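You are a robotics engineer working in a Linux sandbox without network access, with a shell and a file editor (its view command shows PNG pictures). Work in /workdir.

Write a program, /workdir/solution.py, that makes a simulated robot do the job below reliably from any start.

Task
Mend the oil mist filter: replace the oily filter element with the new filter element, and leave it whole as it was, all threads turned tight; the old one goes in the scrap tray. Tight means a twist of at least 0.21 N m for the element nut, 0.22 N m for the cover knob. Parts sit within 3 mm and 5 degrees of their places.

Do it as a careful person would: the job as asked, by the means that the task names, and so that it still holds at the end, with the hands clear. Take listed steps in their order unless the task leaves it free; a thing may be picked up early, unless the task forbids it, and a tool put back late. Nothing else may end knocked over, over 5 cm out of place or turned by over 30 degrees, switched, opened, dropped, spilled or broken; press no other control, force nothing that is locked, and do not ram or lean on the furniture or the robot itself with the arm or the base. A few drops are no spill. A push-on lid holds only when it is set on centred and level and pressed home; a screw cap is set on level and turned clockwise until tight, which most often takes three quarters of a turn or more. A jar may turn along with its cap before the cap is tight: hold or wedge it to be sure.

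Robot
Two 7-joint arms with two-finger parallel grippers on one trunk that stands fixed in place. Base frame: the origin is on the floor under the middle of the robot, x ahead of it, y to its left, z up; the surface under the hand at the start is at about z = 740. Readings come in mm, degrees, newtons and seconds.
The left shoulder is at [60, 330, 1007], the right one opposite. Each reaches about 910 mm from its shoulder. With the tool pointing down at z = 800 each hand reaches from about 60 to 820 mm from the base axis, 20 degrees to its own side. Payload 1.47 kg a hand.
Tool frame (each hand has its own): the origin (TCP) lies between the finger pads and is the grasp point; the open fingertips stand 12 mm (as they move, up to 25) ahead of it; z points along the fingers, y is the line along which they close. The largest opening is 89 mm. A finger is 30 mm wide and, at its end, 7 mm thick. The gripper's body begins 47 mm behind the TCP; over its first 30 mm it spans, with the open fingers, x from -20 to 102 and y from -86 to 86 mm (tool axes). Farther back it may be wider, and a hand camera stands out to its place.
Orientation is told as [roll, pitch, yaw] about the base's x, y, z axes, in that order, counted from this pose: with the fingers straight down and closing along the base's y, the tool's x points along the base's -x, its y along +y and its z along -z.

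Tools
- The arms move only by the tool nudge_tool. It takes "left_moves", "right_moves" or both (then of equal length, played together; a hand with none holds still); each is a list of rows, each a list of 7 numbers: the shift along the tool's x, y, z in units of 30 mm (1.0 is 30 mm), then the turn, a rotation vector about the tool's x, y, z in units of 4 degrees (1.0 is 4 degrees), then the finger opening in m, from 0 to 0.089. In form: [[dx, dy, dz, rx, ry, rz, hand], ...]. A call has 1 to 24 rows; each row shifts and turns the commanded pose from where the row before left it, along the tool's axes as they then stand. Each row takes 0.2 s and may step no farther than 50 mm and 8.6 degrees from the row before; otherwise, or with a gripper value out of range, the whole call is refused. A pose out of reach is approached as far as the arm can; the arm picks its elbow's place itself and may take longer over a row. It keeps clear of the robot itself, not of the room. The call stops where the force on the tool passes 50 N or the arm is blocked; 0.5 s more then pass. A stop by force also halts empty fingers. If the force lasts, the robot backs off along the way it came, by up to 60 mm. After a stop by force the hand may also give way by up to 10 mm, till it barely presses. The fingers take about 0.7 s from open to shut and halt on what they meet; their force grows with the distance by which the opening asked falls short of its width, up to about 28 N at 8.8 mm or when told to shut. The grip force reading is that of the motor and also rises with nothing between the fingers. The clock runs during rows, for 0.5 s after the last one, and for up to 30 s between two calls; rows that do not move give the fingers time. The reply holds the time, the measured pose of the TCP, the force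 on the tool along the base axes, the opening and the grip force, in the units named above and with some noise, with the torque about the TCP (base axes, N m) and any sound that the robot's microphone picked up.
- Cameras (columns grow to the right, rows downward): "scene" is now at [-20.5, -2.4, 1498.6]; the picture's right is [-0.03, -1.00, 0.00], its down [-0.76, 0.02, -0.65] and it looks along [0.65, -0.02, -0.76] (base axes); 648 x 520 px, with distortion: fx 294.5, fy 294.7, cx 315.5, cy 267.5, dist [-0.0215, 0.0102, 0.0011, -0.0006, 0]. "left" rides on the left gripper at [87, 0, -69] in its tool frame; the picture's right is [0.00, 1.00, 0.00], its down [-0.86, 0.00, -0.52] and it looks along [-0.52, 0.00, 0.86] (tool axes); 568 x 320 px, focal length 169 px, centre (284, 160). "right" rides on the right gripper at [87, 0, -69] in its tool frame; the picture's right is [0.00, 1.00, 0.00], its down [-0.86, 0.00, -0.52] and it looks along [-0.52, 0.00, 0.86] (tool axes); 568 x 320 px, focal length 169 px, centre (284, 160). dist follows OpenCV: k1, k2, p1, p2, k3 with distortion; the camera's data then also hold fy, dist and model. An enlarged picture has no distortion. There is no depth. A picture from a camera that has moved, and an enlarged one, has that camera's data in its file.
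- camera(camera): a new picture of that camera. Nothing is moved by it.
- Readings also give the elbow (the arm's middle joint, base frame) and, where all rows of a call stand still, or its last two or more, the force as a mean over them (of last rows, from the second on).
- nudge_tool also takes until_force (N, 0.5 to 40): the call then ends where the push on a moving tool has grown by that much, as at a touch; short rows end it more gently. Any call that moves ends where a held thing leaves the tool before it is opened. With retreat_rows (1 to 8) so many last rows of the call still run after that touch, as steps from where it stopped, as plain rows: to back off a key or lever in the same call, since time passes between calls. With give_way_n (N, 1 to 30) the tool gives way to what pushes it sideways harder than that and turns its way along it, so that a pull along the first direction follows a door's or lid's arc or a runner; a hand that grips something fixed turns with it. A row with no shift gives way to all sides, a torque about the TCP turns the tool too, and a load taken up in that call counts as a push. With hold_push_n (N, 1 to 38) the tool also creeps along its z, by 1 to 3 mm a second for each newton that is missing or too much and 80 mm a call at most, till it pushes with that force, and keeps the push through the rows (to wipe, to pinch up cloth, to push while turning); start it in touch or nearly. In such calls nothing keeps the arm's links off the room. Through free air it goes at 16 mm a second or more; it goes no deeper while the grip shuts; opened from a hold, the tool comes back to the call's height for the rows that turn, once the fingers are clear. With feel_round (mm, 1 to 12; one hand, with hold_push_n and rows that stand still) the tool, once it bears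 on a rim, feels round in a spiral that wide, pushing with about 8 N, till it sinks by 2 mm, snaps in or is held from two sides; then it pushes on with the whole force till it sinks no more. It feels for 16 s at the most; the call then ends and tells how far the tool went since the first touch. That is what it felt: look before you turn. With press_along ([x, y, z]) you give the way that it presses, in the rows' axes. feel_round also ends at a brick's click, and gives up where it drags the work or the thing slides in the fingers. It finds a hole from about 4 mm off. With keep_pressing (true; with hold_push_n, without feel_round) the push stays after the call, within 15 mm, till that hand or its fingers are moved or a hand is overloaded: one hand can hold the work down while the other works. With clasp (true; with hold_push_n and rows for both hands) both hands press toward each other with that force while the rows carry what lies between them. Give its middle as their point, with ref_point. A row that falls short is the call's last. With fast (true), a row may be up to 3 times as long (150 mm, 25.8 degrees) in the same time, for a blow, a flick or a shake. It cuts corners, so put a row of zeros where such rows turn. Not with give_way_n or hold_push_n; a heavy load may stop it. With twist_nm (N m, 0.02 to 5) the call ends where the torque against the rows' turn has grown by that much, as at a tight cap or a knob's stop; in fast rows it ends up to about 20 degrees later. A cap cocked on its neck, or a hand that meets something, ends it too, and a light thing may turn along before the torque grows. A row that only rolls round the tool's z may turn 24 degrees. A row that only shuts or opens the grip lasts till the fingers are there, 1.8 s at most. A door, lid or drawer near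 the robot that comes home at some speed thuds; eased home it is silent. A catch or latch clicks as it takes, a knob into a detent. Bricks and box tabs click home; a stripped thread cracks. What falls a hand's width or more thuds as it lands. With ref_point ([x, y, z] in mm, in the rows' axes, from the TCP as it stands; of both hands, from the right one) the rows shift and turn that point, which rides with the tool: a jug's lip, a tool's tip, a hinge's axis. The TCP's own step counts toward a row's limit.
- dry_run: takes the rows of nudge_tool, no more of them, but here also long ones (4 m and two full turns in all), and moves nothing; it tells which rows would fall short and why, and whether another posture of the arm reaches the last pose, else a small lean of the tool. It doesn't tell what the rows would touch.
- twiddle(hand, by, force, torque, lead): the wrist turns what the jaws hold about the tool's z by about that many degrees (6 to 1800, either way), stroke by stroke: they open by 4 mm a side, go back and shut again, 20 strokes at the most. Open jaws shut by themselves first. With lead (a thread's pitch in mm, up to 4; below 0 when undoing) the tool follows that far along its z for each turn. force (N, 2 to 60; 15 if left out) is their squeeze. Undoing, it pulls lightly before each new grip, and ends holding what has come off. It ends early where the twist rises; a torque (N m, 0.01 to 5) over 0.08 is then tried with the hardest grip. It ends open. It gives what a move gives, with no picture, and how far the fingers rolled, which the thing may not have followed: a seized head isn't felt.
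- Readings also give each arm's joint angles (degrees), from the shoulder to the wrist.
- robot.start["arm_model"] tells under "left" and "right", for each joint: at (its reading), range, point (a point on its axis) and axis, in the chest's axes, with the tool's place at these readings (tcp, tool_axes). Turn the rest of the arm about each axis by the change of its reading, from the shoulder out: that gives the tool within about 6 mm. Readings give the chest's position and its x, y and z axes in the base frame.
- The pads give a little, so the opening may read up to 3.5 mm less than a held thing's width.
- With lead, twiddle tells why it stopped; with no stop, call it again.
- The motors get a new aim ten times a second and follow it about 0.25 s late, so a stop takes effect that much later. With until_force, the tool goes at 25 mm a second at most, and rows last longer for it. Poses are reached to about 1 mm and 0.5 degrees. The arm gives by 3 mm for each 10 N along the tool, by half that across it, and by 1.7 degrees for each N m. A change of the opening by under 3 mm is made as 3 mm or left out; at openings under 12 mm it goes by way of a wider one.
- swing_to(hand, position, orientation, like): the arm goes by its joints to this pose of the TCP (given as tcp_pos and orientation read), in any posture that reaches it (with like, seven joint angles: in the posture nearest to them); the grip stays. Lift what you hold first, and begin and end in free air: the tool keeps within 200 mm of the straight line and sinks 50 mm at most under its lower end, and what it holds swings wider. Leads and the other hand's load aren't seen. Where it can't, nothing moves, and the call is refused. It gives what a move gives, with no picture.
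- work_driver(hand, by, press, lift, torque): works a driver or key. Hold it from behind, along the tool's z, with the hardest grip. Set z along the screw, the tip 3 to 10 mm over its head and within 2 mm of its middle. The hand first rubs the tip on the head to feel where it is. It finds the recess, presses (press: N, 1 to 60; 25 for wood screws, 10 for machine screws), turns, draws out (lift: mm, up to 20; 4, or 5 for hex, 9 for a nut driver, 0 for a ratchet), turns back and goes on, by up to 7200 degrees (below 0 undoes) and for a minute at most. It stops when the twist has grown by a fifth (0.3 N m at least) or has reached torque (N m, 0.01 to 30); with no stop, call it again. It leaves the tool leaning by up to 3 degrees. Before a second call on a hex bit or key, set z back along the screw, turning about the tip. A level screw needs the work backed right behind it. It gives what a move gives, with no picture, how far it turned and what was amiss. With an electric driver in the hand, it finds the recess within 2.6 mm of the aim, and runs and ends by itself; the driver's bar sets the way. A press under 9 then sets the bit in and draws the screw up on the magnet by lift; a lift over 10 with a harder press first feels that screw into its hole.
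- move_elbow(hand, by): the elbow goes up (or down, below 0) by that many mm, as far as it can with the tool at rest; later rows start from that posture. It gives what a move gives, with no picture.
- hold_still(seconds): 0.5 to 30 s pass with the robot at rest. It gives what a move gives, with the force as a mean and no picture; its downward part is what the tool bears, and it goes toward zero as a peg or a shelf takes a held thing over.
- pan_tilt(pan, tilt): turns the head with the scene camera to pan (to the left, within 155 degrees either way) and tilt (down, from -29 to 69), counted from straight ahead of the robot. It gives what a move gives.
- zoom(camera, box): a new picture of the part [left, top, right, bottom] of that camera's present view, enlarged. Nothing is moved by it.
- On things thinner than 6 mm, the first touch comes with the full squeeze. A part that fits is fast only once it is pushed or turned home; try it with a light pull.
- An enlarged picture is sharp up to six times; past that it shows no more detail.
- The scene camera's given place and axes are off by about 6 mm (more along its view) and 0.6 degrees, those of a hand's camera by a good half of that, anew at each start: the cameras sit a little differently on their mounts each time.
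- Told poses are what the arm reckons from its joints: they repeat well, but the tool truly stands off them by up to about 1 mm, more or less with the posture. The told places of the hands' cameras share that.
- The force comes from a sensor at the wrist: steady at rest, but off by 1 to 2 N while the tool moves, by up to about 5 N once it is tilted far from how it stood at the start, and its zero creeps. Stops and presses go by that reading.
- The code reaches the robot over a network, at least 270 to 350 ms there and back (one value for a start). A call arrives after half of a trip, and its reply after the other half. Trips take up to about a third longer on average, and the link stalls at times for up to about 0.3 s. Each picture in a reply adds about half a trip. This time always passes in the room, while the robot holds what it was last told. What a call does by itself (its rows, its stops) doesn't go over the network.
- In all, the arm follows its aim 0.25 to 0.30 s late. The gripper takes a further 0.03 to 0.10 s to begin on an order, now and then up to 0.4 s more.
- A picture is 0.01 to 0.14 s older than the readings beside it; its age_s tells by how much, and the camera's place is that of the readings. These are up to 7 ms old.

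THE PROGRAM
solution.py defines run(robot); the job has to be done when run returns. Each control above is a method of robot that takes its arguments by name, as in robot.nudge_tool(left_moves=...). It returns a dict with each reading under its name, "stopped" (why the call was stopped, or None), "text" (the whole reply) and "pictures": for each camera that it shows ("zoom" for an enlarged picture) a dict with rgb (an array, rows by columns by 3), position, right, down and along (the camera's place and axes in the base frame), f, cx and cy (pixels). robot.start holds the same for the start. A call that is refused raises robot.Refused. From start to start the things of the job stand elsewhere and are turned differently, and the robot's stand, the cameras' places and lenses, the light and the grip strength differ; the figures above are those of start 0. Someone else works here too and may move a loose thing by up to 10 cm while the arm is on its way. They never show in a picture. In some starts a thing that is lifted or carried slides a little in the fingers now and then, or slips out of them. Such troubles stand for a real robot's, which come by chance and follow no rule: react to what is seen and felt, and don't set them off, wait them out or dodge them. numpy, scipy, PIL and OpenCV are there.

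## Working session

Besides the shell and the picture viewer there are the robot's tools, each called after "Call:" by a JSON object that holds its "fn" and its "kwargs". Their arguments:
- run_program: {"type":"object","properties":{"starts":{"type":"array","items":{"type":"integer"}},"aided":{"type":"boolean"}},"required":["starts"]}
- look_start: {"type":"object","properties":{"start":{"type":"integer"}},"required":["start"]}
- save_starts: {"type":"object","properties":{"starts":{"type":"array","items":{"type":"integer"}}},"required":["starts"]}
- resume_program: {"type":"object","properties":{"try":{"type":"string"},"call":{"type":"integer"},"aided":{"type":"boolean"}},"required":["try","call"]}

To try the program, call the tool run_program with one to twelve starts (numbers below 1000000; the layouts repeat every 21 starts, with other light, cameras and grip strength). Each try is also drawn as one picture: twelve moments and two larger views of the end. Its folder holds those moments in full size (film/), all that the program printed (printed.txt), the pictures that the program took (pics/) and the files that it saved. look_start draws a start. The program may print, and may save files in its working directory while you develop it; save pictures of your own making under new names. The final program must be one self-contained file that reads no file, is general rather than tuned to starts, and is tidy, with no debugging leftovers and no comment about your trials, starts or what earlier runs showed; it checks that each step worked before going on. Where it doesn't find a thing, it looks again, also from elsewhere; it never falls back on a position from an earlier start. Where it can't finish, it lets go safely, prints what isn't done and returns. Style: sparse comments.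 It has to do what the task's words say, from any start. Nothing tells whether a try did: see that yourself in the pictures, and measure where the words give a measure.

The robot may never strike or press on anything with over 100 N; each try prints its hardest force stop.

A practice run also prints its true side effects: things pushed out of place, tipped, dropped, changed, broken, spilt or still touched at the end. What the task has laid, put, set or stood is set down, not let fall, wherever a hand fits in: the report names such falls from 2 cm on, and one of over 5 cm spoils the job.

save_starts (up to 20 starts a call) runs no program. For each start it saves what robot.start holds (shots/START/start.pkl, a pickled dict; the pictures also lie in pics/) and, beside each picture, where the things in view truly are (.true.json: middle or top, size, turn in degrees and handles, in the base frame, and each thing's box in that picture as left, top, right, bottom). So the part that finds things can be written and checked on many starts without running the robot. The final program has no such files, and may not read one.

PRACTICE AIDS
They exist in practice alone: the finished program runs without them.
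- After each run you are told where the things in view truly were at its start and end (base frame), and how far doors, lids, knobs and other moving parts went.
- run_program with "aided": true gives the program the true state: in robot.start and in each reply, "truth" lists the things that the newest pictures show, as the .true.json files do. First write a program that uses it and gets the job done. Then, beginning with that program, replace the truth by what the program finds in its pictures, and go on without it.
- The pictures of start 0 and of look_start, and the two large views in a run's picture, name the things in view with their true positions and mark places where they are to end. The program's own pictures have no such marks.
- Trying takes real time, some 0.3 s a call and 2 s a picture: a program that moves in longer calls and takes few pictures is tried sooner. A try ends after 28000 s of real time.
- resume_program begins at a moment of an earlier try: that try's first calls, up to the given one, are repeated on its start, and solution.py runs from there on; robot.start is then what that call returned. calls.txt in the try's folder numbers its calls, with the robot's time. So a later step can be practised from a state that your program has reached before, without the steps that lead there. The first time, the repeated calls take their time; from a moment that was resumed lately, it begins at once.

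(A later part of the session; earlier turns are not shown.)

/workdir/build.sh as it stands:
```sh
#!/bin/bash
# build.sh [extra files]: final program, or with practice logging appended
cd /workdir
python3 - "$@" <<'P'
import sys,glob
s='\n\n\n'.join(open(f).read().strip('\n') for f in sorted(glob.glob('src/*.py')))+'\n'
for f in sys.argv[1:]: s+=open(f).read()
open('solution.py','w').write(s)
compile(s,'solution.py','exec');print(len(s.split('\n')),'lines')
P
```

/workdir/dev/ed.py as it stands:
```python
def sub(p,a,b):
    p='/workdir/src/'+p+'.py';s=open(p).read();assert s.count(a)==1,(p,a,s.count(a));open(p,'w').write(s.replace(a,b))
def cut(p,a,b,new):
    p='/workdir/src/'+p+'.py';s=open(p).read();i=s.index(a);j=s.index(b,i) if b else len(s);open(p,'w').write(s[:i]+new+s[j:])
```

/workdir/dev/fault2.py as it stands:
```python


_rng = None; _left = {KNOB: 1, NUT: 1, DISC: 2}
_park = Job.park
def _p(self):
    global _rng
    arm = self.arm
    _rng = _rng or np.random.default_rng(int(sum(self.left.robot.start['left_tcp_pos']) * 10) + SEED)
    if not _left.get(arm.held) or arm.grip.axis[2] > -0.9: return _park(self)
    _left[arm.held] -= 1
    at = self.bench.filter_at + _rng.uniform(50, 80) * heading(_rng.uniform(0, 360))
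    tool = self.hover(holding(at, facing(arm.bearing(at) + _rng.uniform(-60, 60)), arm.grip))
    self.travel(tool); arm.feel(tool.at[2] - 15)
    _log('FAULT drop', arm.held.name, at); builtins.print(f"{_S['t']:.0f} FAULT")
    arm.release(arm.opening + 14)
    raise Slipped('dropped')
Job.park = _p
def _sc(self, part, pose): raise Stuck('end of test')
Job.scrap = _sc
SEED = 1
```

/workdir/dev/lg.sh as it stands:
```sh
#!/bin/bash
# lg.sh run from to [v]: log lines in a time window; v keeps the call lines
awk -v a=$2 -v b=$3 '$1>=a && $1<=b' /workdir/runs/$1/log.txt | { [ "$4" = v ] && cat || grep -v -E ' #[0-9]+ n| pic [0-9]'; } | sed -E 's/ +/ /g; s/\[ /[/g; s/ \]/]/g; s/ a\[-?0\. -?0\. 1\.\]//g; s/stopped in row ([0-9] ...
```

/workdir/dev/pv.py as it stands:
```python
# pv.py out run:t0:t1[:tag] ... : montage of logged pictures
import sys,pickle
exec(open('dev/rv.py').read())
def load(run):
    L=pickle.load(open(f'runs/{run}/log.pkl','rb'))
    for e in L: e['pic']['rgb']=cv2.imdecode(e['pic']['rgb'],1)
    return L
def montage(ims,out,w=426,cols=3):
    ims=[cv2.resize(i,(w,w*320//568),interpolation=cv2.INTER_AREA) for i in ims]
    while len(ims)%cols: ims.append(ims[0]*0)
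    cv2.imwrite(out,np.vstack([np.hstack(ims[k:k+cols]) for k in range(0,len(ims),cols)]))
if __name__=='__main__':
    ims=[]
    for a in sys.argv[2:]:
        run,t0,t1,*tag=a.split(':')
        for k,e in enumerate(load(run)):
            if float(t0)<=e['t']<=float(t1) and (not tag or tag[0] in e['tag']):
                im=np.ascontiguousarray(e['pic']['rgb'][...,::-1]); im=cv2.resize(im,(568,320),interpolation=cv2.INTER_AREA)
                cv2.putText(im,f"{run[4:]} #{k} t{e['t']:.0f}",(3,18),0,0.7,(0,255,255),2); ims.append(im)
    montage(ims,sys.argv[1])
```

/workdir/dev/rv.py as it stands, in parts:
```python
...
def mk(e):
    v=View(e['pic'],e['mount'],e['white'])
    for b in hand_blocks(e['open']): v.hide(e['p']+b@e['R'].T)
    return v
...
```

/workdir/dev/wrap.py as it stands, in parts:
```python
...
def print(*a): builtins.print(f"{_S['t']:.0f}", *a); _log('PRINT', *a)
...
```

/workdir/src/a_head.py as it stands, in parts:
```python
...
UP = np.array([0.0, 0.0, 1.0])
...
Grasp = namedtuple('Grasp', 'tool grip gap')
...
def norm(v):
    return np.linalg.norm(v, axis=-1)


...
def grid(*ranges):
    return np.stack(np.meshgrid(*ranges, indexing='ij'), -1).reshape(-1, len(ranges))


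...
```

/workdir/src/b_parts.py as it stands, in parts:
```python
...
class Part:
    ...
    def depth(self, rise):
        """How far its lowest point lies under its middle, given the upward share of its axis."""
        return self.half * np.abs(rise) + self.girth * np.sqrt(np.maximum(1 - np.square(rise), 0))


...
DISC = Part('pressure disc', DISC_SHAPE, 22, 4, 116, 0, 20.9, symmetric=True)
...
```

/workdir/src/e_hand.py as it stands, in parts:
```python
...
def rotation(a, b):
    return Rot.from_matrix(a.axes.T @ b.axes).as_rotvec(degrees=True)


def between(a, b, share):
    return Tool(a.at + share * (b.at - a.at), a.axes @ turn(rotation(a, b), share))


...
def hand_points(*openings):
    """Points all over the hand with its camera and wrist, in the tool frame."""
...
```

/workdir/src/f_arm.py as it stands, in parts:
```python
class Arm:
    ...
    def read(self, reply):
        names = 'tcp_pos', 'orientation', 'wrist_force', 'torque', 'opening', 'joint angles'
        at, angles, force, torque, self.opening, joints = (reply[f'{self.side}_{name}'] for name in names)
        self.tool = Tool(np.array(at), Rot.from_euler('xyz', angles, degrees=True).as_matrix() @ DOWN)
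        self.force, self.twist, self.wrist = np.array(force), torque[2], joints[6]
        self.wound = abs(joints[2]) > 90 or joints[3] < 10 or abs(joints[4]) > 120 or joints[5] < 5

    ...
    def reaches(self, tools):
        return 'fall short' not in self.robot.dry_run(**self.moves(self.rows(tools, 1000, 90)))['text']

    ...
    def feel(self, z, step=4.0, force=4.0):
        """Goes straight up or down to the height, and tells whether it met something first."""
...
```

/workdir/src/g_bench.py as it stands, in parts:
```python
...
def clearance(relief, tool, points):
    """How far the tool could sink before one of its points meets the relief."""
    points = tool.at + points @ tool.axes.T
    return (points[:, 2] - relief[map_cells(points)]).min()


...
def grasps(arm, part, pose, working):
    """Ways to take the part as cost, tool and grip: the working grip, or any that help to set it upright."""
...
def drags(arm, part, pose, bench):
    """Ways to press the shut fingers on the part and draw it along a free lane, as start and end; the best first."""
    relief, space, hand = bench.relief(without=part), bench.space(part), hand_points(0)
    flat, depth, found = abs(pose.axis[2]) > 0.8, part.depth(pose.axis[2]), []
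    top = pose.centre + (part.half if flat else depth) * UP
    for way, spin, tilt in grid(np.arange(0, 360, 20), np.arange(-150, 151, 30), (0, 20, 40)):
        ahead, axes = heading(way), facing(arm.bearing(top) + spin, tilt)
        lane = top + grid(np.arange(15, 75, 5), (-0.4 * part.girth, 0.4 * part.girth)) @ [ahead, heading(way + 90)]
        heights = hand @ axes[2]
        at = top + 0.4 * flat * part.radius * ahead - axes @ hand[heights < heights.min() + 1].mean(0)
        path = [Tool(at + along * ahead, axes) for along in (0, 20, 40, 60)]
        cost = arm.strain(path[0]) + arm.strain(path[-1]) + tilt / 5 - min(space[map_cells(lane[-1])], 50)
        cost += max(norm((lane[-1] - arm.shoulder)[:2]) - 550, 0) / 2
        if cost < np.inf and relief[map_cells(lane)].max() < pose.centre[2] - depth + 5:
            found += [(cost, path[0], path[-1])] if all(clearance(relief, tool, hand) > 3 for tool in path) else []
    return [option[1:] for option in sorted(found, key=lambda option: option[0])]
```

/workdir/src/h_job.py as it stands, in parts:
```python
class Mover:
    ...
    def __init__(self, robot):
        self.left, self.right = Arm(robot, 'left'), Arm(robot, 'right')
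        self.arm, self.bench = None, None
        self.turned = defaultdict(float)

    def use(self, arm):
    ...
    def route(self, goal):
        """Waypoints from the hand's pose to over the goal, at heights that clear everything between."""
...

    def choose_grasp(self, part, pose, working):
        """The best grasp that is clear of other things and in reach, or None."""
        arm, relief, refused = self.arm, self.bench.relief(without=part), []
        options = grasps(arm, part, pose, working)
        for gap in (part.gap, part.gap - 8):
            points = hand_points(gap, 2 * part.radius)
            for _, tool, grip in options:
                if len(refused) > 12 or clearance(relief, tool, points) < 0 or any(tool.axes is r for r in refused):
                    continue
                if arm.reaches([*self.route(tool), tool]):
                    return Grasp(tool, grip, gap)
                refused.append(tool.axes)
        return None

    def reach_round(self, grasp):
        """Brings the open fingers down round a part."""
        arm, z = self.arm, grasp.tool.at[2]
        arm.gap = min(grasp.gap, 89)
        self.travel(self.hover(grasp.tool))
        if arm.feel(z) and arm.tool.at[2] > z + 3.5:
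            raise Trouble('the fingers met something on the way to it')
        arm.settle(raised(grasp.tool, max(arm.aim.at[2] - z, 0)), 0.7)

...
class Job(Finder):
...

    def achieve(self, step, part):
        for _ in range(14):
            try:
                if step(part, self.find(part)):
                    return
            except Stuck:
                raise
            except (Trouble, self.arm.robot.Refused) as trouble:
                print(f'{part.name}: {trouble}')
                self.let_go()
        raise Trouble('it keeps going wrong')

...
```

```bash
cd /workdir && python3 - <<'E'
exec(open('dev/ed.py').read())
sub('g_bench','''    flat, depth, found = abs(pose.axis[2]) > 0.8, part.depth(pose.axis[2]), []
    top = pose.centre + (part.half if flat else depth) * UP
    for way, spin, tilt in grid(np.arange(0, 360, 20), np.arange(-150, 151, 30), (0, 20, 40)):
''','''    depth, lead, found = part.depth(pose.axis[2]), 9 * (part is DISC), []
    top = pose.centre + (part.half if abs(pose.axis[2]) > 0.8 else depth) * UP
    for way, spin, tilt in grid(np.arange(0, 360, 20), np.arange(-150, 151, 30), (-20, 0, 20, 40)):
''')
sub('g_bench','top + 0.4 * flat * part.radius * ahead - axes','top + lead * ahead - axes')
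sub('g_bench','+ tilt / 5 - min(space','+ abs(tilt) / 5 - min(space')
sub('h_job','''        self.turned = defaultdict(float)
''','''        self.turned, self.blocked = defaultdict(float), []
''')
cut('h_job','    def choose_grasp(','    def reach_round','''    def choose_grasp(self, part, pose, working):
        """The best grasp that is clear of other things, in reach and unlike those that were blocked, or None."""
        arm, relief, refused = self.arm, self.bench.relief(without=part), []
        options = grasps(arm, part, pose, working)
        for gap in (part.gap, part.gap - 8):
            points = hand_points(gap, 2 * part.radius)
            for _, tool, grip in options:
                if len(refused) > 12 or clearance(relief, tool, points) < 0 or alike(tool, refused + self.blocked):
                    continue
                if arm.reaches([*self.route(tool), tool]):
                    return Grasp(tool, grip, gap)
                refused.append(tool)
        return None

''')
sub('h_job','''        if arm.feel(z) and arm.tool.at[2] > z + 3.5:
            raise''','''        if arm.feel(z) and arm.tool.at[2] > z + 3.5:
            self.blocked.append(grasp.tool)
            raise''')
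sub('h_job','''    def achieve(self, step, part):
''','''    def achieve(self, step, part):
        self.blocked.clear()
''')
sub('e_hand','''def between(''','''def alike(tool, others):
    return any(norm(tool.at - other.at) < 25 and norm(rotation(tool, other)) < 12 for other in others)


def between(''')
E
cd dev; python3 m5.py; cd ..; sed -i 's/^SEED = 1/SEED = 2/' dev/fault2.py; ./build.sh dev/wrap.py dev/fault2.py
```

```text
135 [0.23317289352416992, 0.26849985122680664] [(array([524.8, 228.5, 792.4]), array([514.4, 287.6, 792.4]), 46), (array([517.8, 221.2, 792.8]), array([507.3, 280.3, 792.8]), 46), (array([519.1, 218.1, 792.4]), array([508.6, 277.2, 792.4]), 76)]
element nut [ 40.7 -71.2   8. ] [0. 0. 1.]
cover knob [ 76.8 -13.3  10.5] [-0. -0. -1.]
Counter({('pressure disc', 'grasp'): 25, ('filter cover', 'grasp'): 25, ('new element', 'grasp'): 25, ('cover knob', 'grasp'): 23, ('element nut', 'grasp'): 20, ('element nut', 'sweep'): 4, ('element nut', 'none'): 1, ('cover knob', 'none'): 1, ('cover knob', 'sweep'): 1})
1647 lines
```

Call:
{"fn": "run_program", "kwargs": {"starts": [4,5,6,8,9,11,12,13,14,15,16,17], "aided": true}}

```text
start 4: the program did not end by itself; ended at 14 s after 11 calls; force stops 0; side effects: none; picture: runs/019_start4/film.png
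truly, at the start (base frame, mm): new filter element middle [808.0, -9.0, 780.0], turned 155.0 degrees; pressure disc middle [690.0, 130.0, 866.0], turned -90.0 degrees; filter cover middle [690.0, 130.0, 850.0], turned -90.0 degrees; element nut middle [690.0, 130.0, 878.0], turned -90.0 degrees; cover knob middle [690.0, 130.0, 908.0], turned -90.0 degrees; oily filter element middle [690.0, 130.0, 832.0], turned -90.0 degrees; scrap top [635.0, -140.0, 754.0], turned -90.0 degrees; scrap tray middle [635.0, -140.0, 767.0], turned -90.0 degrees
truly, at the end (base frame, mm): new filter element middle [808.0, -9.0, 780.0], turned 155.0 degrees; pressure disc middle [690.0, 130.0, 866.0], turned -90.0 degrees; filter cover middle [690.0, 130.0, 850.0], turned -90.0 degrees; element nut middle [690.0, 130.0, 878.0], turned -90.0 degrees; cover knob middle [690.0, 130.0, 908.0], turned -90.0 degrees; oily filter element middle [690.0, 130.0, 832.0], turned -90.0 degrees; scrap top [635.0, -140.0, 754.0], turned -90.0 degrees; mist filter housing middle [690.0, 130.0, 828.0], turned -90.0 degrees; mist filter kit board middle [720.0, 130.0, 749.0], turned -90.0 degrees; scrap tray middle [635.0, -140.0, 767.0], turned -90.0 degrees

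start 5: the program ran to its end; ended at 1185 s after 570 calls; force stops 0; side effects: mf knob is still touched; picture: runs/019_start5/film.png
truly, at the start (base frame, mm): new filter element middle [691.0, 147.0, 780.0], turned -95.0 degrees; pressure disc middle [590.0, 180.0, 866.0], turned -90.0 degrees; filter cover middle [590.0, 180.0, 850.0], turned -90.0 degrees; element nut middle [590.0, 180.0, 878.0], turned -90.0 degrees; cover knob middle [590.0, 180.0, 908.0], turned -90.0 degrees; oily filter element middle [590.0, 180.0, 832.0], turned -90.0 degrees; scrap top [535.0, -90.0, 754.0], turned -90.0 degrees; scrap tray middle [535.0, -90.0, 767.0], turned -90.0 degrees; mist filter housing middle [590.0, 180.0, 828.0], turned -90.0 degrees
truly, at the end (base frame, mm): new filter element middle [691.0, 147.0, 780.0], turned -95.0 degrees; pressure disc middle [590.0, 179.0, 866.0], turned -91.0 degrees; filter cover middle [590.0, 179.0, 850.0], turned -91.0 degrees; element nut middle [590.0, 179.0, 878.0], turned -91.0 degrees; cover knob middle [175.0, 53.0, 749.0], turned 0.0 degrees; oily filter element middle [590.0, 179.0, 832.0], turned -91.0 degrees; scrap top [535.0, -90.0, 754.0], turned -90.0 degrees
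140 FAULT
141 cover knob: dropped
582 cover knob: the fingers did not close on it
1012 cover knob: the fingers did not close on it
1172 Stopped: there is no way to get at it. Not done: take off the cover knob; take off the filter cover; take off the element nut; take off the pressure disc; put the oily element in the scrap tray; fit the new element; fit the pressure disc; fit the element nut; fit the filter cover; fit the cover knob.

start 6: the program ran to its end; ended at 636 s after 319 calls; force stops 0; side effects: none; picture: runs/019_start6/film.png
truly, at the start (base frame, mm): new filter element middle [679.0, 34.0, 780.0], turned -26.0 degrees; pressure disc middle [590.0, 180.0, 866.0], turned -90.0 degrees; filter cover middle [590.0, 180.0, 850.0], turned -90.0 degrees; element nut middle [590.0, 180.0, 878.0], turned -90.0 degrees; cover knob middle [590.0, 180.0, 908.0], turned -90.0 degrees; oily filter element middle [590.0, 180.0, 832.0], turned -90.0 degrees; scrap top [535.0, -90.0, 754.0], turned -90.0 degrees; scrap tray middle [535.0, -90.0, 767.0], turned -90.0 degrees
truly, at the end (base frame, mm): new filter element middle [679.0, 34.0, 780.0], turned -26.0 degrees; pressure disc middle [659.0, 271.0, 754.0], turned -48.0 degrees; filter cover middle [560.0, 40.0, 798.0], turned -104.0 degrees; element nut middle [577.0, 420.0, 758.0], turned 81.0 degrees; cover knob middle [577.0, 320.0, 760.0], turned 31.0 degrees; oily filter element middle [590.0, 181.0, 832.0], turned -90.0 degrees; scrap top [535.0, -90.0, 754.0], turned -90.0 degrees
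136 FAULT
137 cover knob: dropped
428 FAULT
429 element nut: dropped
606 FAULT
607 pressure disc: dropped
629 Stopped: end of test. Not done: put the oily element in the scrap tray; fit the new element; fit the pressure disc; fit the element nut; fit the filter cover; fit the cover knob.

start 8: the program ran to its end; ended at 276 s after 127 calls; force stops 0; side effects: mf knob on the floor; picture: runs/019_start8/film.png
truly, at the start (base frame, mm): new filter element middle [815.0, -27.0, 780.0], turned 41.0 degrees; pressure disc middle [690.0, 180.0, 866.0], turned -90.0 degrees; filter cover middle [690.0, 180.0, 850.0], turned -90.0 degrees; element nut middle [690.0, 180.0, 878.0], turned -90.0 degrees; cover knob middle [690.0, 180.0, 908.0], turned -90.0 degrees; oily filter element middle [690.0, 180.0, 832.0], turned -90.0 degrees; scrap top [646.0, 16.0, 754.0], turned 25.0 degrees; mist filter housing middle [690.0, 180.0, 828.0], turned -90.0 degrees
truly, at the end (base frame, mm): new filter element middle [815.0, -27.0, 780.0], turned 41.0 degrees; pressure disc middle [690.0, 180.0, 866.0], turned -90.0 degrees; filter cover middle [690.0, 181.0, 850.0], turned -90.0 degrees; element nut middle [690.0, 180.0, 878.0], turned -90.0 degrees; oily filter element middle [690.0, 180.0, 832.0], turned -90.0 degrees; scrap top [646.0, 16.0, 754.0], turned 25.0 degrees
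142 FAULT
143 cover knob: dropped
264 Stopped: there is no way to get at it. Not done: take off the cover knob; take off the filter cover; take off the element nut; take off the pressure disc; put the oily element in the scrap tray; fit the new element; fit the pressure disc; fit the element nut; fit the filter cover; fit the cover knob.

start 9: the program ran to its end; ended at 588 s after 275 calls; force stops 0; side effects: none; picture: runs/019_start9/film.png
truly, at the start (base frame, mm): new filter element middle [725.0, -49.0, 780.0], turned 8.0 degrees; pressure disc middle [590.0, 80.0, 866.0], turned -90.0 degrees; filter cover middle [590.0, 80.0, 850.0], turned -90.0 degrees; element nut middle [590.0, 80.0, 878.0], turned -90.0 degrees; cover knob middle [590.0, 80.0, 908.0], turned -90.0 degrees; oily filter element middle [590.0, 80.0, 832.0], turned -90.0 degrees; scrap top [544.0, -102.0, 754.0], turned -176.0 degrees; mist filter housing middle [590.0, 80.0, 828.0], turned -90.0 degrees; scrap tray middle [544.0, -102.0, 767.0], turned -176.0 degrees; mist filter kit board middle [620.0, 80.0, 749.0], turned -90.0 degrees
truly, at the end (base frame, mm): new filter element middle [725.0, -49.0, 780.0], turned 8.0 degrees; pressure disc middle [700.0, 56.0, 754.0], turned 15.0 degrees; filter cover middle [521.0, 200.0, 798.0], turned -51.0 degrees; element nut middle [640.0, 320.0, 758.0], turned -150.0 degrees; cover knob middle [616.0, 221.0, 760.0], turned -158.0 degrees; oily filter element middle [590.0, 80.0, 832.0], turned -90.0 degrees; scrap top [544.0, -102.0, 754.0], turned -176.0 degrees
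142 FAULT
143 cover knob: dropped
431 FAULT
433 element nut: dropped
522 FAULT
523 pressure disc: dropped
580 Stopped: end of test. Not done: put the oily element in the scrap tray; fit the new element; fit the pressure disc; fit the element nut; fit the filter cover; fit the cover knob.

start 11: the program ran to its end; ended at 947 s after 486 calls; force stops 0; side effects: none; picture: runs/019_start11/film.png
truly, at the start (base frame, mm): new filter element middle [777.0, -41.0, 780.0], turned 18.0 degrees; pressure disc middle [640.0, 130.0, 866.0], turned -90.0 degrees; filter cover middle [640.0, 130.0, 850.0], turned -90.0 degrees; element nut middle [640.0, 130.0, 878.0], turned -90.0 degrees; cover knob middle [640.0, 130.0, 908.0], turned -90.0 degrees; oily filter element middle [640.0, 130.0, 832.0], turned -90.0 degrees; scrap top [585.0, -140.0, 754.0], turned -90.0 degrees; scrap tray middle [585.0, -140.0, 767.0], turned -90.0 degrees
truly, at the end (base frame, mm): new filter element middle [777.0, -40.0, 780.0], turned 18.0 degrees; pressure disc middle [639.0, 131.0, 866.0], turned -90.0 degrees; filter cover middle [559.0, 2.0, 798.0], turned -104.0 degrees; element nut middle [739.0, 310.0, 764.0], turned 175.0 degrees; cover knob middle [524.0, 131.0, 760.0], turned 82.0 degrees; oily filter element middle [639.0, 131.0, 832.0], turned -90.0 degrees; scrap top [585.0, -140.0, 754.0], turned -90.0 degrees
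136 FAULT
137 cover knob: dropped
188 cover knob: it found no way there; nothing moved
379 FAULT
380 element nut: dropped
417 element nut: it is stuck
459 element nut: it is stuck
502 element nut: it is stuck
544 element nut: it is stuck
586 element nut: it is stuck
630 element nut: it is stuck
672 element nut: it is stuck
720 element nut: it is stuck
763 element nut: it is stuck
805 element nut: it is stuck
848 element nut: it is stuck
890 element nut: it is stuck
932 element nut: it is stuck
940 Stopped: it keeps going wrong. Not done: take off the element nut; take off the pressure disc; put the oily element in the scrap tray; fit the new element; fit the pressure disc; fit the element nut; fit the filter cover; fit the cover knob.

start 12: the program ran to its end; ended at 492 s after 232 calls; force stops 0; side effects: none; picture: runs/019_start12/film.png
truly, at the start (base frame, mm): new filter element middle [776.0, -28.0, 780.0], turned 13.0 degrees; pressure disc middle [640.0, 130.0, 866.0], turned -90.0 degrees; filter cover middle [640.0, 130.0, 850.0], turned -90.0 degrees; element nut middle [640.0, 130.0, 878.0], turned -90.0 degrees; cover knob middle [640.0, 130.0, 908.0], turned -90.0 degrees; oily filter element middle [640.0, 130.0, 832.0], turned -90.0 degrees; scrap top [585.0, -140.0, 754.0], turned -90.0 degrees
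truly, at the end (base frame, mm): new filter element middle [776.0, -28.0, 780.0], turned 13.0 degrees; pressure disc middle [534.0, 163.0, 754.0], turned -73.0 degrees; filter cover middle [561.0, 0.0, 798.0], turned -104.0 degrees; element nut middle [659.0, 320.0, 758.0], turned -105.0 degrees; cover knob middle [577.0, 260.0, 760.0], turned 118.0 degrees; oily filter element middle [640.0, 130.0, 832.0], turned -90.0 degrees; scrap top [585.0, -140.0, 754.0], turned -90.0 degrees
141 FAULT
142 cover knob: dropped
375 FAULT
376 element nut: dropped
458 FAULT
459 pressure disc: dropped
483 Stopped: end of test. Not done: put the oily element in the scrap tray; fit the new element; fit the pressure disc; fit the element nut; fit the filter cover; fit the cover knob.

start 13: the program ran to its end; ended at 663 s after 325 calls; force stops 0; side effects: none; picture: runs/019_start13/film.png
truly, at the start (base frame, mm): new filter element middle [845.0, 8.0, 780.0], turned 107.0 degrees; pressure disc middle [690.0, 180.0, 866.0], turned -90.0 degrees; filter cover middle [690.0, 180.0, 850.0], turned -90.0 degrees; element nut middle [690.0, 180.0, 878.0], turned -90.0 degrees; cover knob middle [690.0, 180.0, 908.0], turned -90.0 degrees; oily filter element middle [690.0, 180.0, 832.0], turned -90.0 degrees; scrap top [635.0, -90.0, 754.0], turned -90.0 degrees; scrap tray middle [635.0, -90.0, 767.0], turned -90.0 degrees
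truly, at the end (base frame, mm): new filter element middle [845.0, 8.0, 780.0], turned 107.0 degrees; pressure disc middle [743.0, 344.0, 754.0], turned 150.0 degrees; filter cover middle [641.0, 420.0, 798.0], turned -68.0 degrees; element nut middle [600.0, 59.0, 758.0], turned -136.0 degrees; cover knob middle [638.0, 320.0, 760.0], turned -118.0 degrees; oily filter element middle [690.0, 180.0, 832.0], turned -90.0 degrees; scrap top [635.0, -90.0, 754.0], turned -90.0 degrees
139 FAULT
140 cover knob: dropped
420 FAULT
421 element nut: dropped
503 FAULT
504 pressure disc: dropped
545 FAULT
546 pressure disc: dropped
655 Stopped: end of test. Not done: put the oily element in the scrap tray; fit the new element; fit the pressure disc; fit the element nut; fit the filter cover; fit the cover knob.

start 14: the program ran to its end; ended at 289 s after 133 calls; force stops 0; side effects: none; picture: runs/019_start14/film.png
truly, at the start (base frame, mm): new filter element middle [662.0, 0.0, 780.0], turned 12.0 degrees; pressure disc middle [640.0, 130.0, 866.0], turned -90.0 degrees; filter cover middle [640.0, 130.0, 850.0], turned -90.0 degrees; element nut middle [640.0, 130.0, 878.0], turned -90.0 degrees; cover knob middle [640.0, 130.0, 908.0], turned -90.0 degrees; oily filter element middle [640.0, 130.0, 832.0], turned -90.0 degrees; scrap top [585.0, -140.0, 754.0], turned -90.0 degrees; scrap tray middle [585.0, -140.0, 767.0], turned -90.0 degrees
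truly, at the end (base frame, mm): new filter element middle [662.0, 0.0, 780.0], turned 12.0 degrees; pressure disc middle [640.0, 130.0, 866.0], turned -90.0 degrees; filter cover middle [640.0, 130.0, 850.0], turned -90.0 degrees; element nut middle [640.0, 130.0, 878.0], turned -90.0 degrees; cover knob middle [290.0, 3.0, 750.0], turned -65.0 degrees; oily filter element middle [640.0, 130.0, 832.0], turned -90.0 degrees; scrap top [585.0, -140.0, 754.0], turned -90.0 degrees
141 FAULT
142 cover knob: dropped
277 Stopped: there is no way to get at it. Not done: take off the cover knob; take off the filter cover; take off the element nut; take off the pressure disc; put the oily element in the scrap tray; fit the new element; fit the pressure disc; fit the element nut; fit the filter cover; fit the cover knob.

start 15: the program ran to its end; ended at 481 s after 234 calls; force stops 0; side effects: none; picture: runs/019_start15/film.png
truly, at the start (base frame, mm): new filter element middle [728.0, -3.0, 780.0], turned 134.0 degrees; pressure disc middle [640.0, 130.0, 866.0], turned -90.0 degrees; filter cover middle [640.0, 130.0, 850.0], turned -90.0 degrees; element nut middle [640.0, 130.0, 878.0], turned -90.0 degrees; cover knob middle [640.0, 130.0, 908.0], turned -90.0 degrees; oily filter element middle [640.0, 130.0, 832.0], turned -90.0 degrees; scrap top [585.0, -140.0, 754.0], turned -90.0 degrees; scrap tray middle [585.0, -140.0, 767.0], turned -90.0 degrees
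truly, at the end (base frame, mm): new filter element middle [728.0, -3.0, 780.0], turned 134.0 degrees; pressure disc middle [547.0, 204.0, 754.0], turned -124.0 degrees; filter cover middle [561.0, 0.0, 798.0], turned -104.0 degrees; element nut middle [580.0, 259.0, 758.0], turned -53.0 degrees; cover knob middle [519.0, 141.0, 760.0], turned -50.0 degrees; oily filter element middle [640.0, 131.0, 832.0], turned -89.0 degrees; scrap top [585.0, -140.0, 754.0], turned -90.0 degrees
142 FAULT
143 cover knob: dropped
301 element nut: it slipped out of the fingers
353 FAULT
354 element nut: dropped
449 FAULT
450 pressure disc: dropped
473 Stopped: end of test. Not done: put the oily element in the scrap tray; fit the new element; fit the pressure disc; fit the element nut; fit the filter cover; fit the cover knob.

start 16: the program ran to its end; ended at 813 s after 444 calls; force stops 0; side effects: mf nut on the floor; picture: runs/019_start16/film.png
truly, at the start (base frame, mm): new filter element middle [790.0, 14.0, 780.0], turned 146.0 degrees; pressure disc middle [690.0, 180.0, 866.0], turned -90.0 degrees; filter cover middle [690.0, 180.0, 850.0], turned -90.0 degrees; element nut middle [690.0, 180.0, 878.0], turned -90.0 degrees; cover knob middle [690.0, 180.0, 908.0], turned -90.0 degrees; oily filter element middle [690.0, 180.0, 832.0], turned -90.0 degrees; scrap top [635.0, -90.0, 754.0], turned -90.0 degrees
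truly, at the end (base frame, mm): new filter element middle [790.0, 14.0, 780.0], turned 146.0 degrees; pressure disc middle [684.0, 176.0, 866.0], turned -96.0 degrees; filter cover middle [642.0, 420.0, 798.0], turned -73.0 degrees; cover knob middle [660.0, 320.0, 760.0], turned 100.0 degrees; oily filter element middle [684.0, 176.0, 832.0], turned -96.0 degrees; scrap top [635.0, -90.0, 754.0], turned -90.0 degrees
135 FAULT
136 cover knob: dropped
341 FAULT
342 element nut: dropped
803 Stopped: it is not to be found. Not done: take off the element nut; take off the pressure disc; put the oily element in the scrap tray; fit the new element; fit the pressure disc; fit the element nut; fit the filter cover; fit the cover knob.

start 17: the program ran to its end; ended at 790 s after 372 calls; force stops 0; side effects: none; picture: runs/019_start17/film.png
truly, at the start (base frame, mm): new filter element middle [817.0, -60.0, 780.0], turned -133.0 degrees; pressure disc middle [690.0, 130.0, 866.0], turned -90.0 degrees; filter cover middle [690.0, 130.0, 850.0], turned -90.0 degrees; element nut middle [690.0, 130.0, 878.0], turned -90.0 degrees; cover knob middle [690.0, 130.0, 908.0], turned -90.0 degrees; oily filter element middle [690.0, 130.0, 832.0], turned -90.0 degrees; scrap top [635.0, -46.0, 754.0], turned -118.0 degrees
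truly, at the end (base frame, mm): new filter element middle [817.0, -60.0, 780.0], turned -133.0 degrees; pressure disc middle [813.0, 39.0, 754.0], turned -97.0 degrees; filter cover middle [661.0, 279.0, 798.0], turned -77.0 degrees; element nut middle [738.0, 245.0, 758.0], turned -32.0 degrees; cover knob middle [600.0, 187.0, 760.0], turned -52.0 degrees; oily filter element middle [690.0, 130.0, 832.0], turned -90.0 degrees; scrap top [632.0, -48.0, 754.0], turned -119.0 degrees
132 FAULT
133 cover knob: dropped
297 FAULT
298 element nut: dropped
337 FAULT
338 pressure disc: dropped
782 Stopped: it keeps going wrong. Not done: take off the pressure disc; put the oily element in the scrap tray; fit the new element; fit the pressure disc; fit the element nut; fit the filter cover; fit the cover knob.
```

```bash
cd /workdir && tail -3 runs/019_start4/log.txt | cut -c1-200; cat runs/019_start4/printed.txt | tail -5; ls runs/019_start4; echo; W=230 dev/lg.sh 019_start11 398 418 v | tail -14; echo; W=200 dev/lg.sh 019_start14 142 290 | grep -v -E "any_pose|feel" | tail -22;  echo; W=200 dev/lg.sh 019_start17 340 480 | grep -E "< find|drag|choose_grasp|dry" | head -24
```

```text
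   9.4     pic 0
  11.2    #6 n2 [520.1, 132.3, 1070.1] [0.0, 34.7, 156.8] f [ 0.5 -1.2  0.4] tq 0.09 op 88.8 q [10, 134, 6, 31, -5]
  11.2     pic 1
calls.txt
film
film.png
log.txt
pics
printed.txt
solution.py

 403.7 #183 n14 [740.2, 318.2, 874.4] [-0.1, 3.3, -89.6] f [0.4 0.1 0.1] tq 0.0 op 44.0 q [-12, 60, 6, 72, 89]
 406.8 #184 n11 [739.6, 317.6, 822.1] [-0.2, 3.3, -89.7] f [0.5 0. 0.1] tq 0.01 op 44.0 q [-12, 64, 7, 65, 89]
 406.8 = feel 822.74 -> False at [739.6 317.6 822.1] f[0.5 0. 0.1]
 410.1 #185 n12 [739.5, 318.1, 778.6] [-0.1, 3.3, -89.6] f [0.6 0.3 -0.1] tq 0.01 op 44.0 q [-12, 65, 7, 60, 89]
 410.1 = feel 777.88 -> False at [739.5 318.1 778.6] f[0.6 0.3 -0.1]
 411.6 #186 n3 [741.1, 318.2, 777.2] [-0.1, 3.3, -90.1] f [0.4 -0. -0.] tq 0.01 op 44.0 q [-11, 65, 7, 60, 89]
 411.6 = settle T[741.1 317.8 777.9] b90 t3 0.70  at [741.1 318.2 777.2] f[0.4 -0. -0.]
 413.1 #187 n1 [739.3, 318.4, 777.2] [-0.2, 3.3, -90.1] f [-2. 0.1 1.1] tq 0.0 op 29.9 q [-12, 65, 7, 60, 89]
 413.1 > lift 
 415.0 #188 n4 [739.4, 318.4, 777.2] [-0.4, 3.3, -90.1] f [-6.5 -0.2 0.1] tq 0.01 op 29.9 q [-12, 65, 7, 60, 89] STOP4 uf
 417.0 #189 n5 [739.4, 318.4, 777.4] [-0.4, 3.3, -90.1] f [-6.1 -0.5 0.1] tq 0.02 op 29.9 q [-12, 65, 7, 60, 89] STOP5 uf
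 417.0 = feel 785.88 -> True at [739.4 318.4 777.4] f[-6.1 -0.5 0.1]
 417.0 PRINT element nut: it is stuck
 417.0 > let_go 

 227.7 > examine cover knob [681. 186. 771.5] 0.28
 227.7 score 0.41 P[678.8 184.4 764.9] a[-0.28 0.36 0.89]
 235.5 score 0.26 P[679.3 183.1 761.5] a[-0.09 0.08 0.99]
 242.3 > examine cover knob [921. -110. 758.] 0.28
 242.3 score 0.18 P[913.2 -111.7 760.1] a[0.51 0.68 -0.53]
 250.5 score 0.35 P[881.7 -24.1 805.5] a[-0.95 0.25 0.2]
 250.5 < examine -> P[881.7 -24.1 805.5] a[-0.95 0.25 0.2] TRUE [290.0, 3.0, 750.0] yaw-65.0 tilt180 @250.5
 250.5 < search -> P[881.7 -24.1 805.5] a[-0.95 0.25 0.2] TRUE [290.0, 3.0, 750.0] yaw-65.0 tilt180 @250.5
 250.5 < find -> P[881.7 -24.1 805.5] a[-0.95 0.25 0.2] TRUE [290.0, 3.0, 750.0] yaw-65.0 tilt180 @250.5
 250.5 > stand_up cover knob P[881.7 -24.1 805.5] a[-0.95 0.25 0.2]
 250.5 = choose_grasp cover knob P[881.7 -24.1 805.5] a[-0.95 0.25 0.2] False  TRUE [290.0, 3.0, 750.0] yaw-65.0 tilt180 @250.5
 250.5 > drag cover knob P[881.7 -24.1 805.5] a[-0.95 0.25 0.2]
 250.5 < drag -> False TRUE [290.0, 3.0, 750.0] yaw-65.0 tilt180 @250.5
 270.2 > examine cover knob [881.66 -24.09 805.55] 0.22
 270.2 score 0.38 P[877.3 -21.4 806.1] a[0.19 -0.25 -0.95]
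 276.8 score 0.34 P[878.6 -18.2 802.2] a[0.18 0.02 -0.98]
 276.8 < examine -> P[878.6 -18.2 802.2] a[0.18 0.02 -0.98] TRUE [290.0, 3.0, 750.0] yaw-65.0 tilt180 @276.8
 276.8 = choose_grasp cover knob P[878.6 -18.2 802.2] a[0.18 0.02 -0.98] False  TRUE [290.0, 3.0, 750.0] yaw-65.0 tilt180 @276.8
 276.8 > drag cover knob P[878.6 -18.2 802.2] a[0.18 0.02 -0.98]
 276.8 < drag -> False TRUE [290.0, 3.0, 750.0] yaw-65.0 tilt180 @276.8
 276.8 PRINT Stopped: there is no way to get at it. Not done: take off the cover knob; take off the filter cover; take off the element nut; take off the pressure disc; put the oily element in the scra
 276.8 > let_go 

 353.1 < find -> P[760.5 89.7 760.8] a[0.22 -0.01 0.98] TRUE [761.0, 90.0, 760.0] yaw-107.0 tilt164 @353.1
 353.1 = choose_grasp pressure disc P[760.5 89.7 760.8] a[0.22 -0.01 0.98] False  TRUE [761.0, 90.0, 760.0] yaw-107.0 tilt164 @353.1
 353.1 > drag pressure disc P[760.5 89.7 760.8] a[0.22 -0.01 0.98]
 353.1 < drag -> False TRUE [761.0, 90.0, 760.0] yaw-107.0 tilt164 @353.1
 375.8 = choose_grasp pressure disc P[759.8 93.4 754.] a[-0.02 -0.13 0.99] False  TRUE [761.0, 90.0, 760.0] yaw-107.0 tilt164 @375.8
 375.8 > drag pressure disc P[759.8 93.4 754.] a[-0.02 -0.13 0.99]
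 402.8 < drag -> True TRUE [761.0, 90.0, 760.0] yaw-107.0 tilt164 @375.8
 415.1 = choose_grasp pressure disc P[789.8 41.4 754.] a[-0.02 -0.13 0.99] True  TRUE [786.0, 46.0, 754.0] yaw-97.0 tilt180 @415.1
 424.1 < find -> P[785.5 45.6 754.] TRUE [786.0, 46.0, 754.0] yaw-97.0 tilt180 @424.1
 424.1 = choose_grasp pressure disc P[785.5 45.6 754.] True  TRUE [786.0, 46.0, 754.0] yaw-97.0 tilt180 @424.1
 424.1 = choose_grasp pressure disc P[785.5 45.6 754.] False  TRUE [786.0, 46.0, 754.0] yaw-97.0 tilt180 @424.1
 424.1 > drag pressure disc P[785.5 45.6 754.]
 447.9 < drag -> True TRUE [786.0, 46.0, 754.0] yaw-97.0 tilt180 @424.1
 447.9 = choose_grasp pressure disc P[755.5 -6.3 754.] True  TRUE [786.0, 46.0, 754.0] yaw-97.0 tilt180 @424.1
 457.0 < find -> P[756.6 -6. 754.] TRUE [757.0, -6.0, 754.0] yaw-97.0 tilt180 @457.0
 457.0 = choose_grasp pressure disc P[756.6 -6. 754.] True  TRUE [757.0, -6.0, 754.0] yaw-97.0 tilt180 @457.0
 457.0 = choose_grasp pressure disc P[756.6 -6. 754.] False  TRUE [757.0, -6.0, 754.0] yaw-97.0 tilt180 @457.0
 457.0 > drag pressure disc P[756.6 -6. 754.]
```

```bash
cd /workdir && python3 - <<'E'
import sys
sys.argv=['x']
exec(open('dev/pv.py').read().split("if __name__")[0])
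ims=[]
L=load('019_start11'); ims+=[e['pic']['rgb'] for e in L if 390<e['t']<402 and 'examine' in e['tag']][:2]
L=load('019_start14'); w=[e for e in L if e['t']>142 and e['tag'].endswith('search')]
print([(e['t'],e['p'].round()) for e in w])
for e in w:
    v=mk(dict(e,pic=dict(e['pic'],rgb=e['pic']['rgb'])))
ims+=[e['pic']['rgb'] for e in w[:3]]
ims+=[e['pic']['rgb'] for e in L if 240<e['t']<251 and 'examine' in e['tag']][:1]
montage([np.ascontiguousarray(i[...,::-1]) for i in ims],'pics/a.png',w=700,cols=2)
E
W=200 dev/lg.sh 019_start14 142 245 | grep -E "resting|> examine|score" | cut -c1-190
```

```text
[(147.3, array([ 554.,  160., 1037.])), (208.8, array([ 548.,  372., 1038.]))]
 147.3 = resting_poses . cover knob [..] 3 -> (P[673. 166. 827.] a[0.77 0.64 0.] P[685. 174. 779.] a[0.77 0.64 0.] P[641. 158. 915.7] a[0.17 0.98 0.]) TRUE [290.0, 3.0, 750.0] yaw-65.0 tilt1
 152.2 > examine cover knob [673. 166. 827.] 0.28
 152.2 score 0.31 P[661.9 180.4 820.7] a[0.37 0.9 0.22]
 159.2 score 0.18 P[669.5 182. 788.1] a[0.26 0.95 0.18]
 166.7 > examine cover knob [639.25 130.43 908.17] 0.28
 166.7 score 0.18 P[627.2 137. 966.3] a[0.1 0.19 -0.98]
 173.4 score 0.15 P[643.6 135.7 888.7] a[-0.06 0.27 0.96]
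 180.5 > examine cover knob [685. 174. 779.] 0.28
 180.5 score 0.27 P[679.9 172.8 792.8] a[-0.97 -0. -0.24]
 187.3 score 0.21 P[677.6 187.2 769.1] a[-0.27 -0.96 -0.09]
 194.4 > examine cover knob [641. 158. 915.67] 0.28
 194.4 score 0.30 P[667.5 182.6 799.8] a[0.35 0.91 0.21]
 201.3 score 0.21 P[676.7 187.8 768.6] a[-0.28 -0.96 -0.03]
 208.8 = resting_poses . cover knob [..] 3 -> (P[737. 330. 768.] a[-0.17 0.98 0.] P[681. 186. 771.5] P[921. -110. 758.] a[0.17 0.98 0.]) TRUE [290.0, 3.0, 750.0] yaw-65.0 tilt180 @208.8
 213.4 > examine cover knob [737. 330. 768.] 0.28
 213.4 score 0.29 P[734.5 324.8 767.2] a[-0.01 0.99 -0.16]
 220.9 score 0.15 P[738.1 337. 765.4] a[0.26 -0.97 -0.01]
 227.7 > examine cover knob [681. 186. 771.5] 0.28
 227.7 score 0.41 P[678.8 184.4 764.9] a[-0.28 0.36 0.89]
 235.5 score 0.26 P[679.3 183.1 761.5] a[-0.09 0.08 0.99]
 242.3 > examine cover knob [921. -110. 758.] 0.28
 242.3 score 0.18 P[913.2 -111.7 760.1] a[0.51 0.68 -0.53]
```

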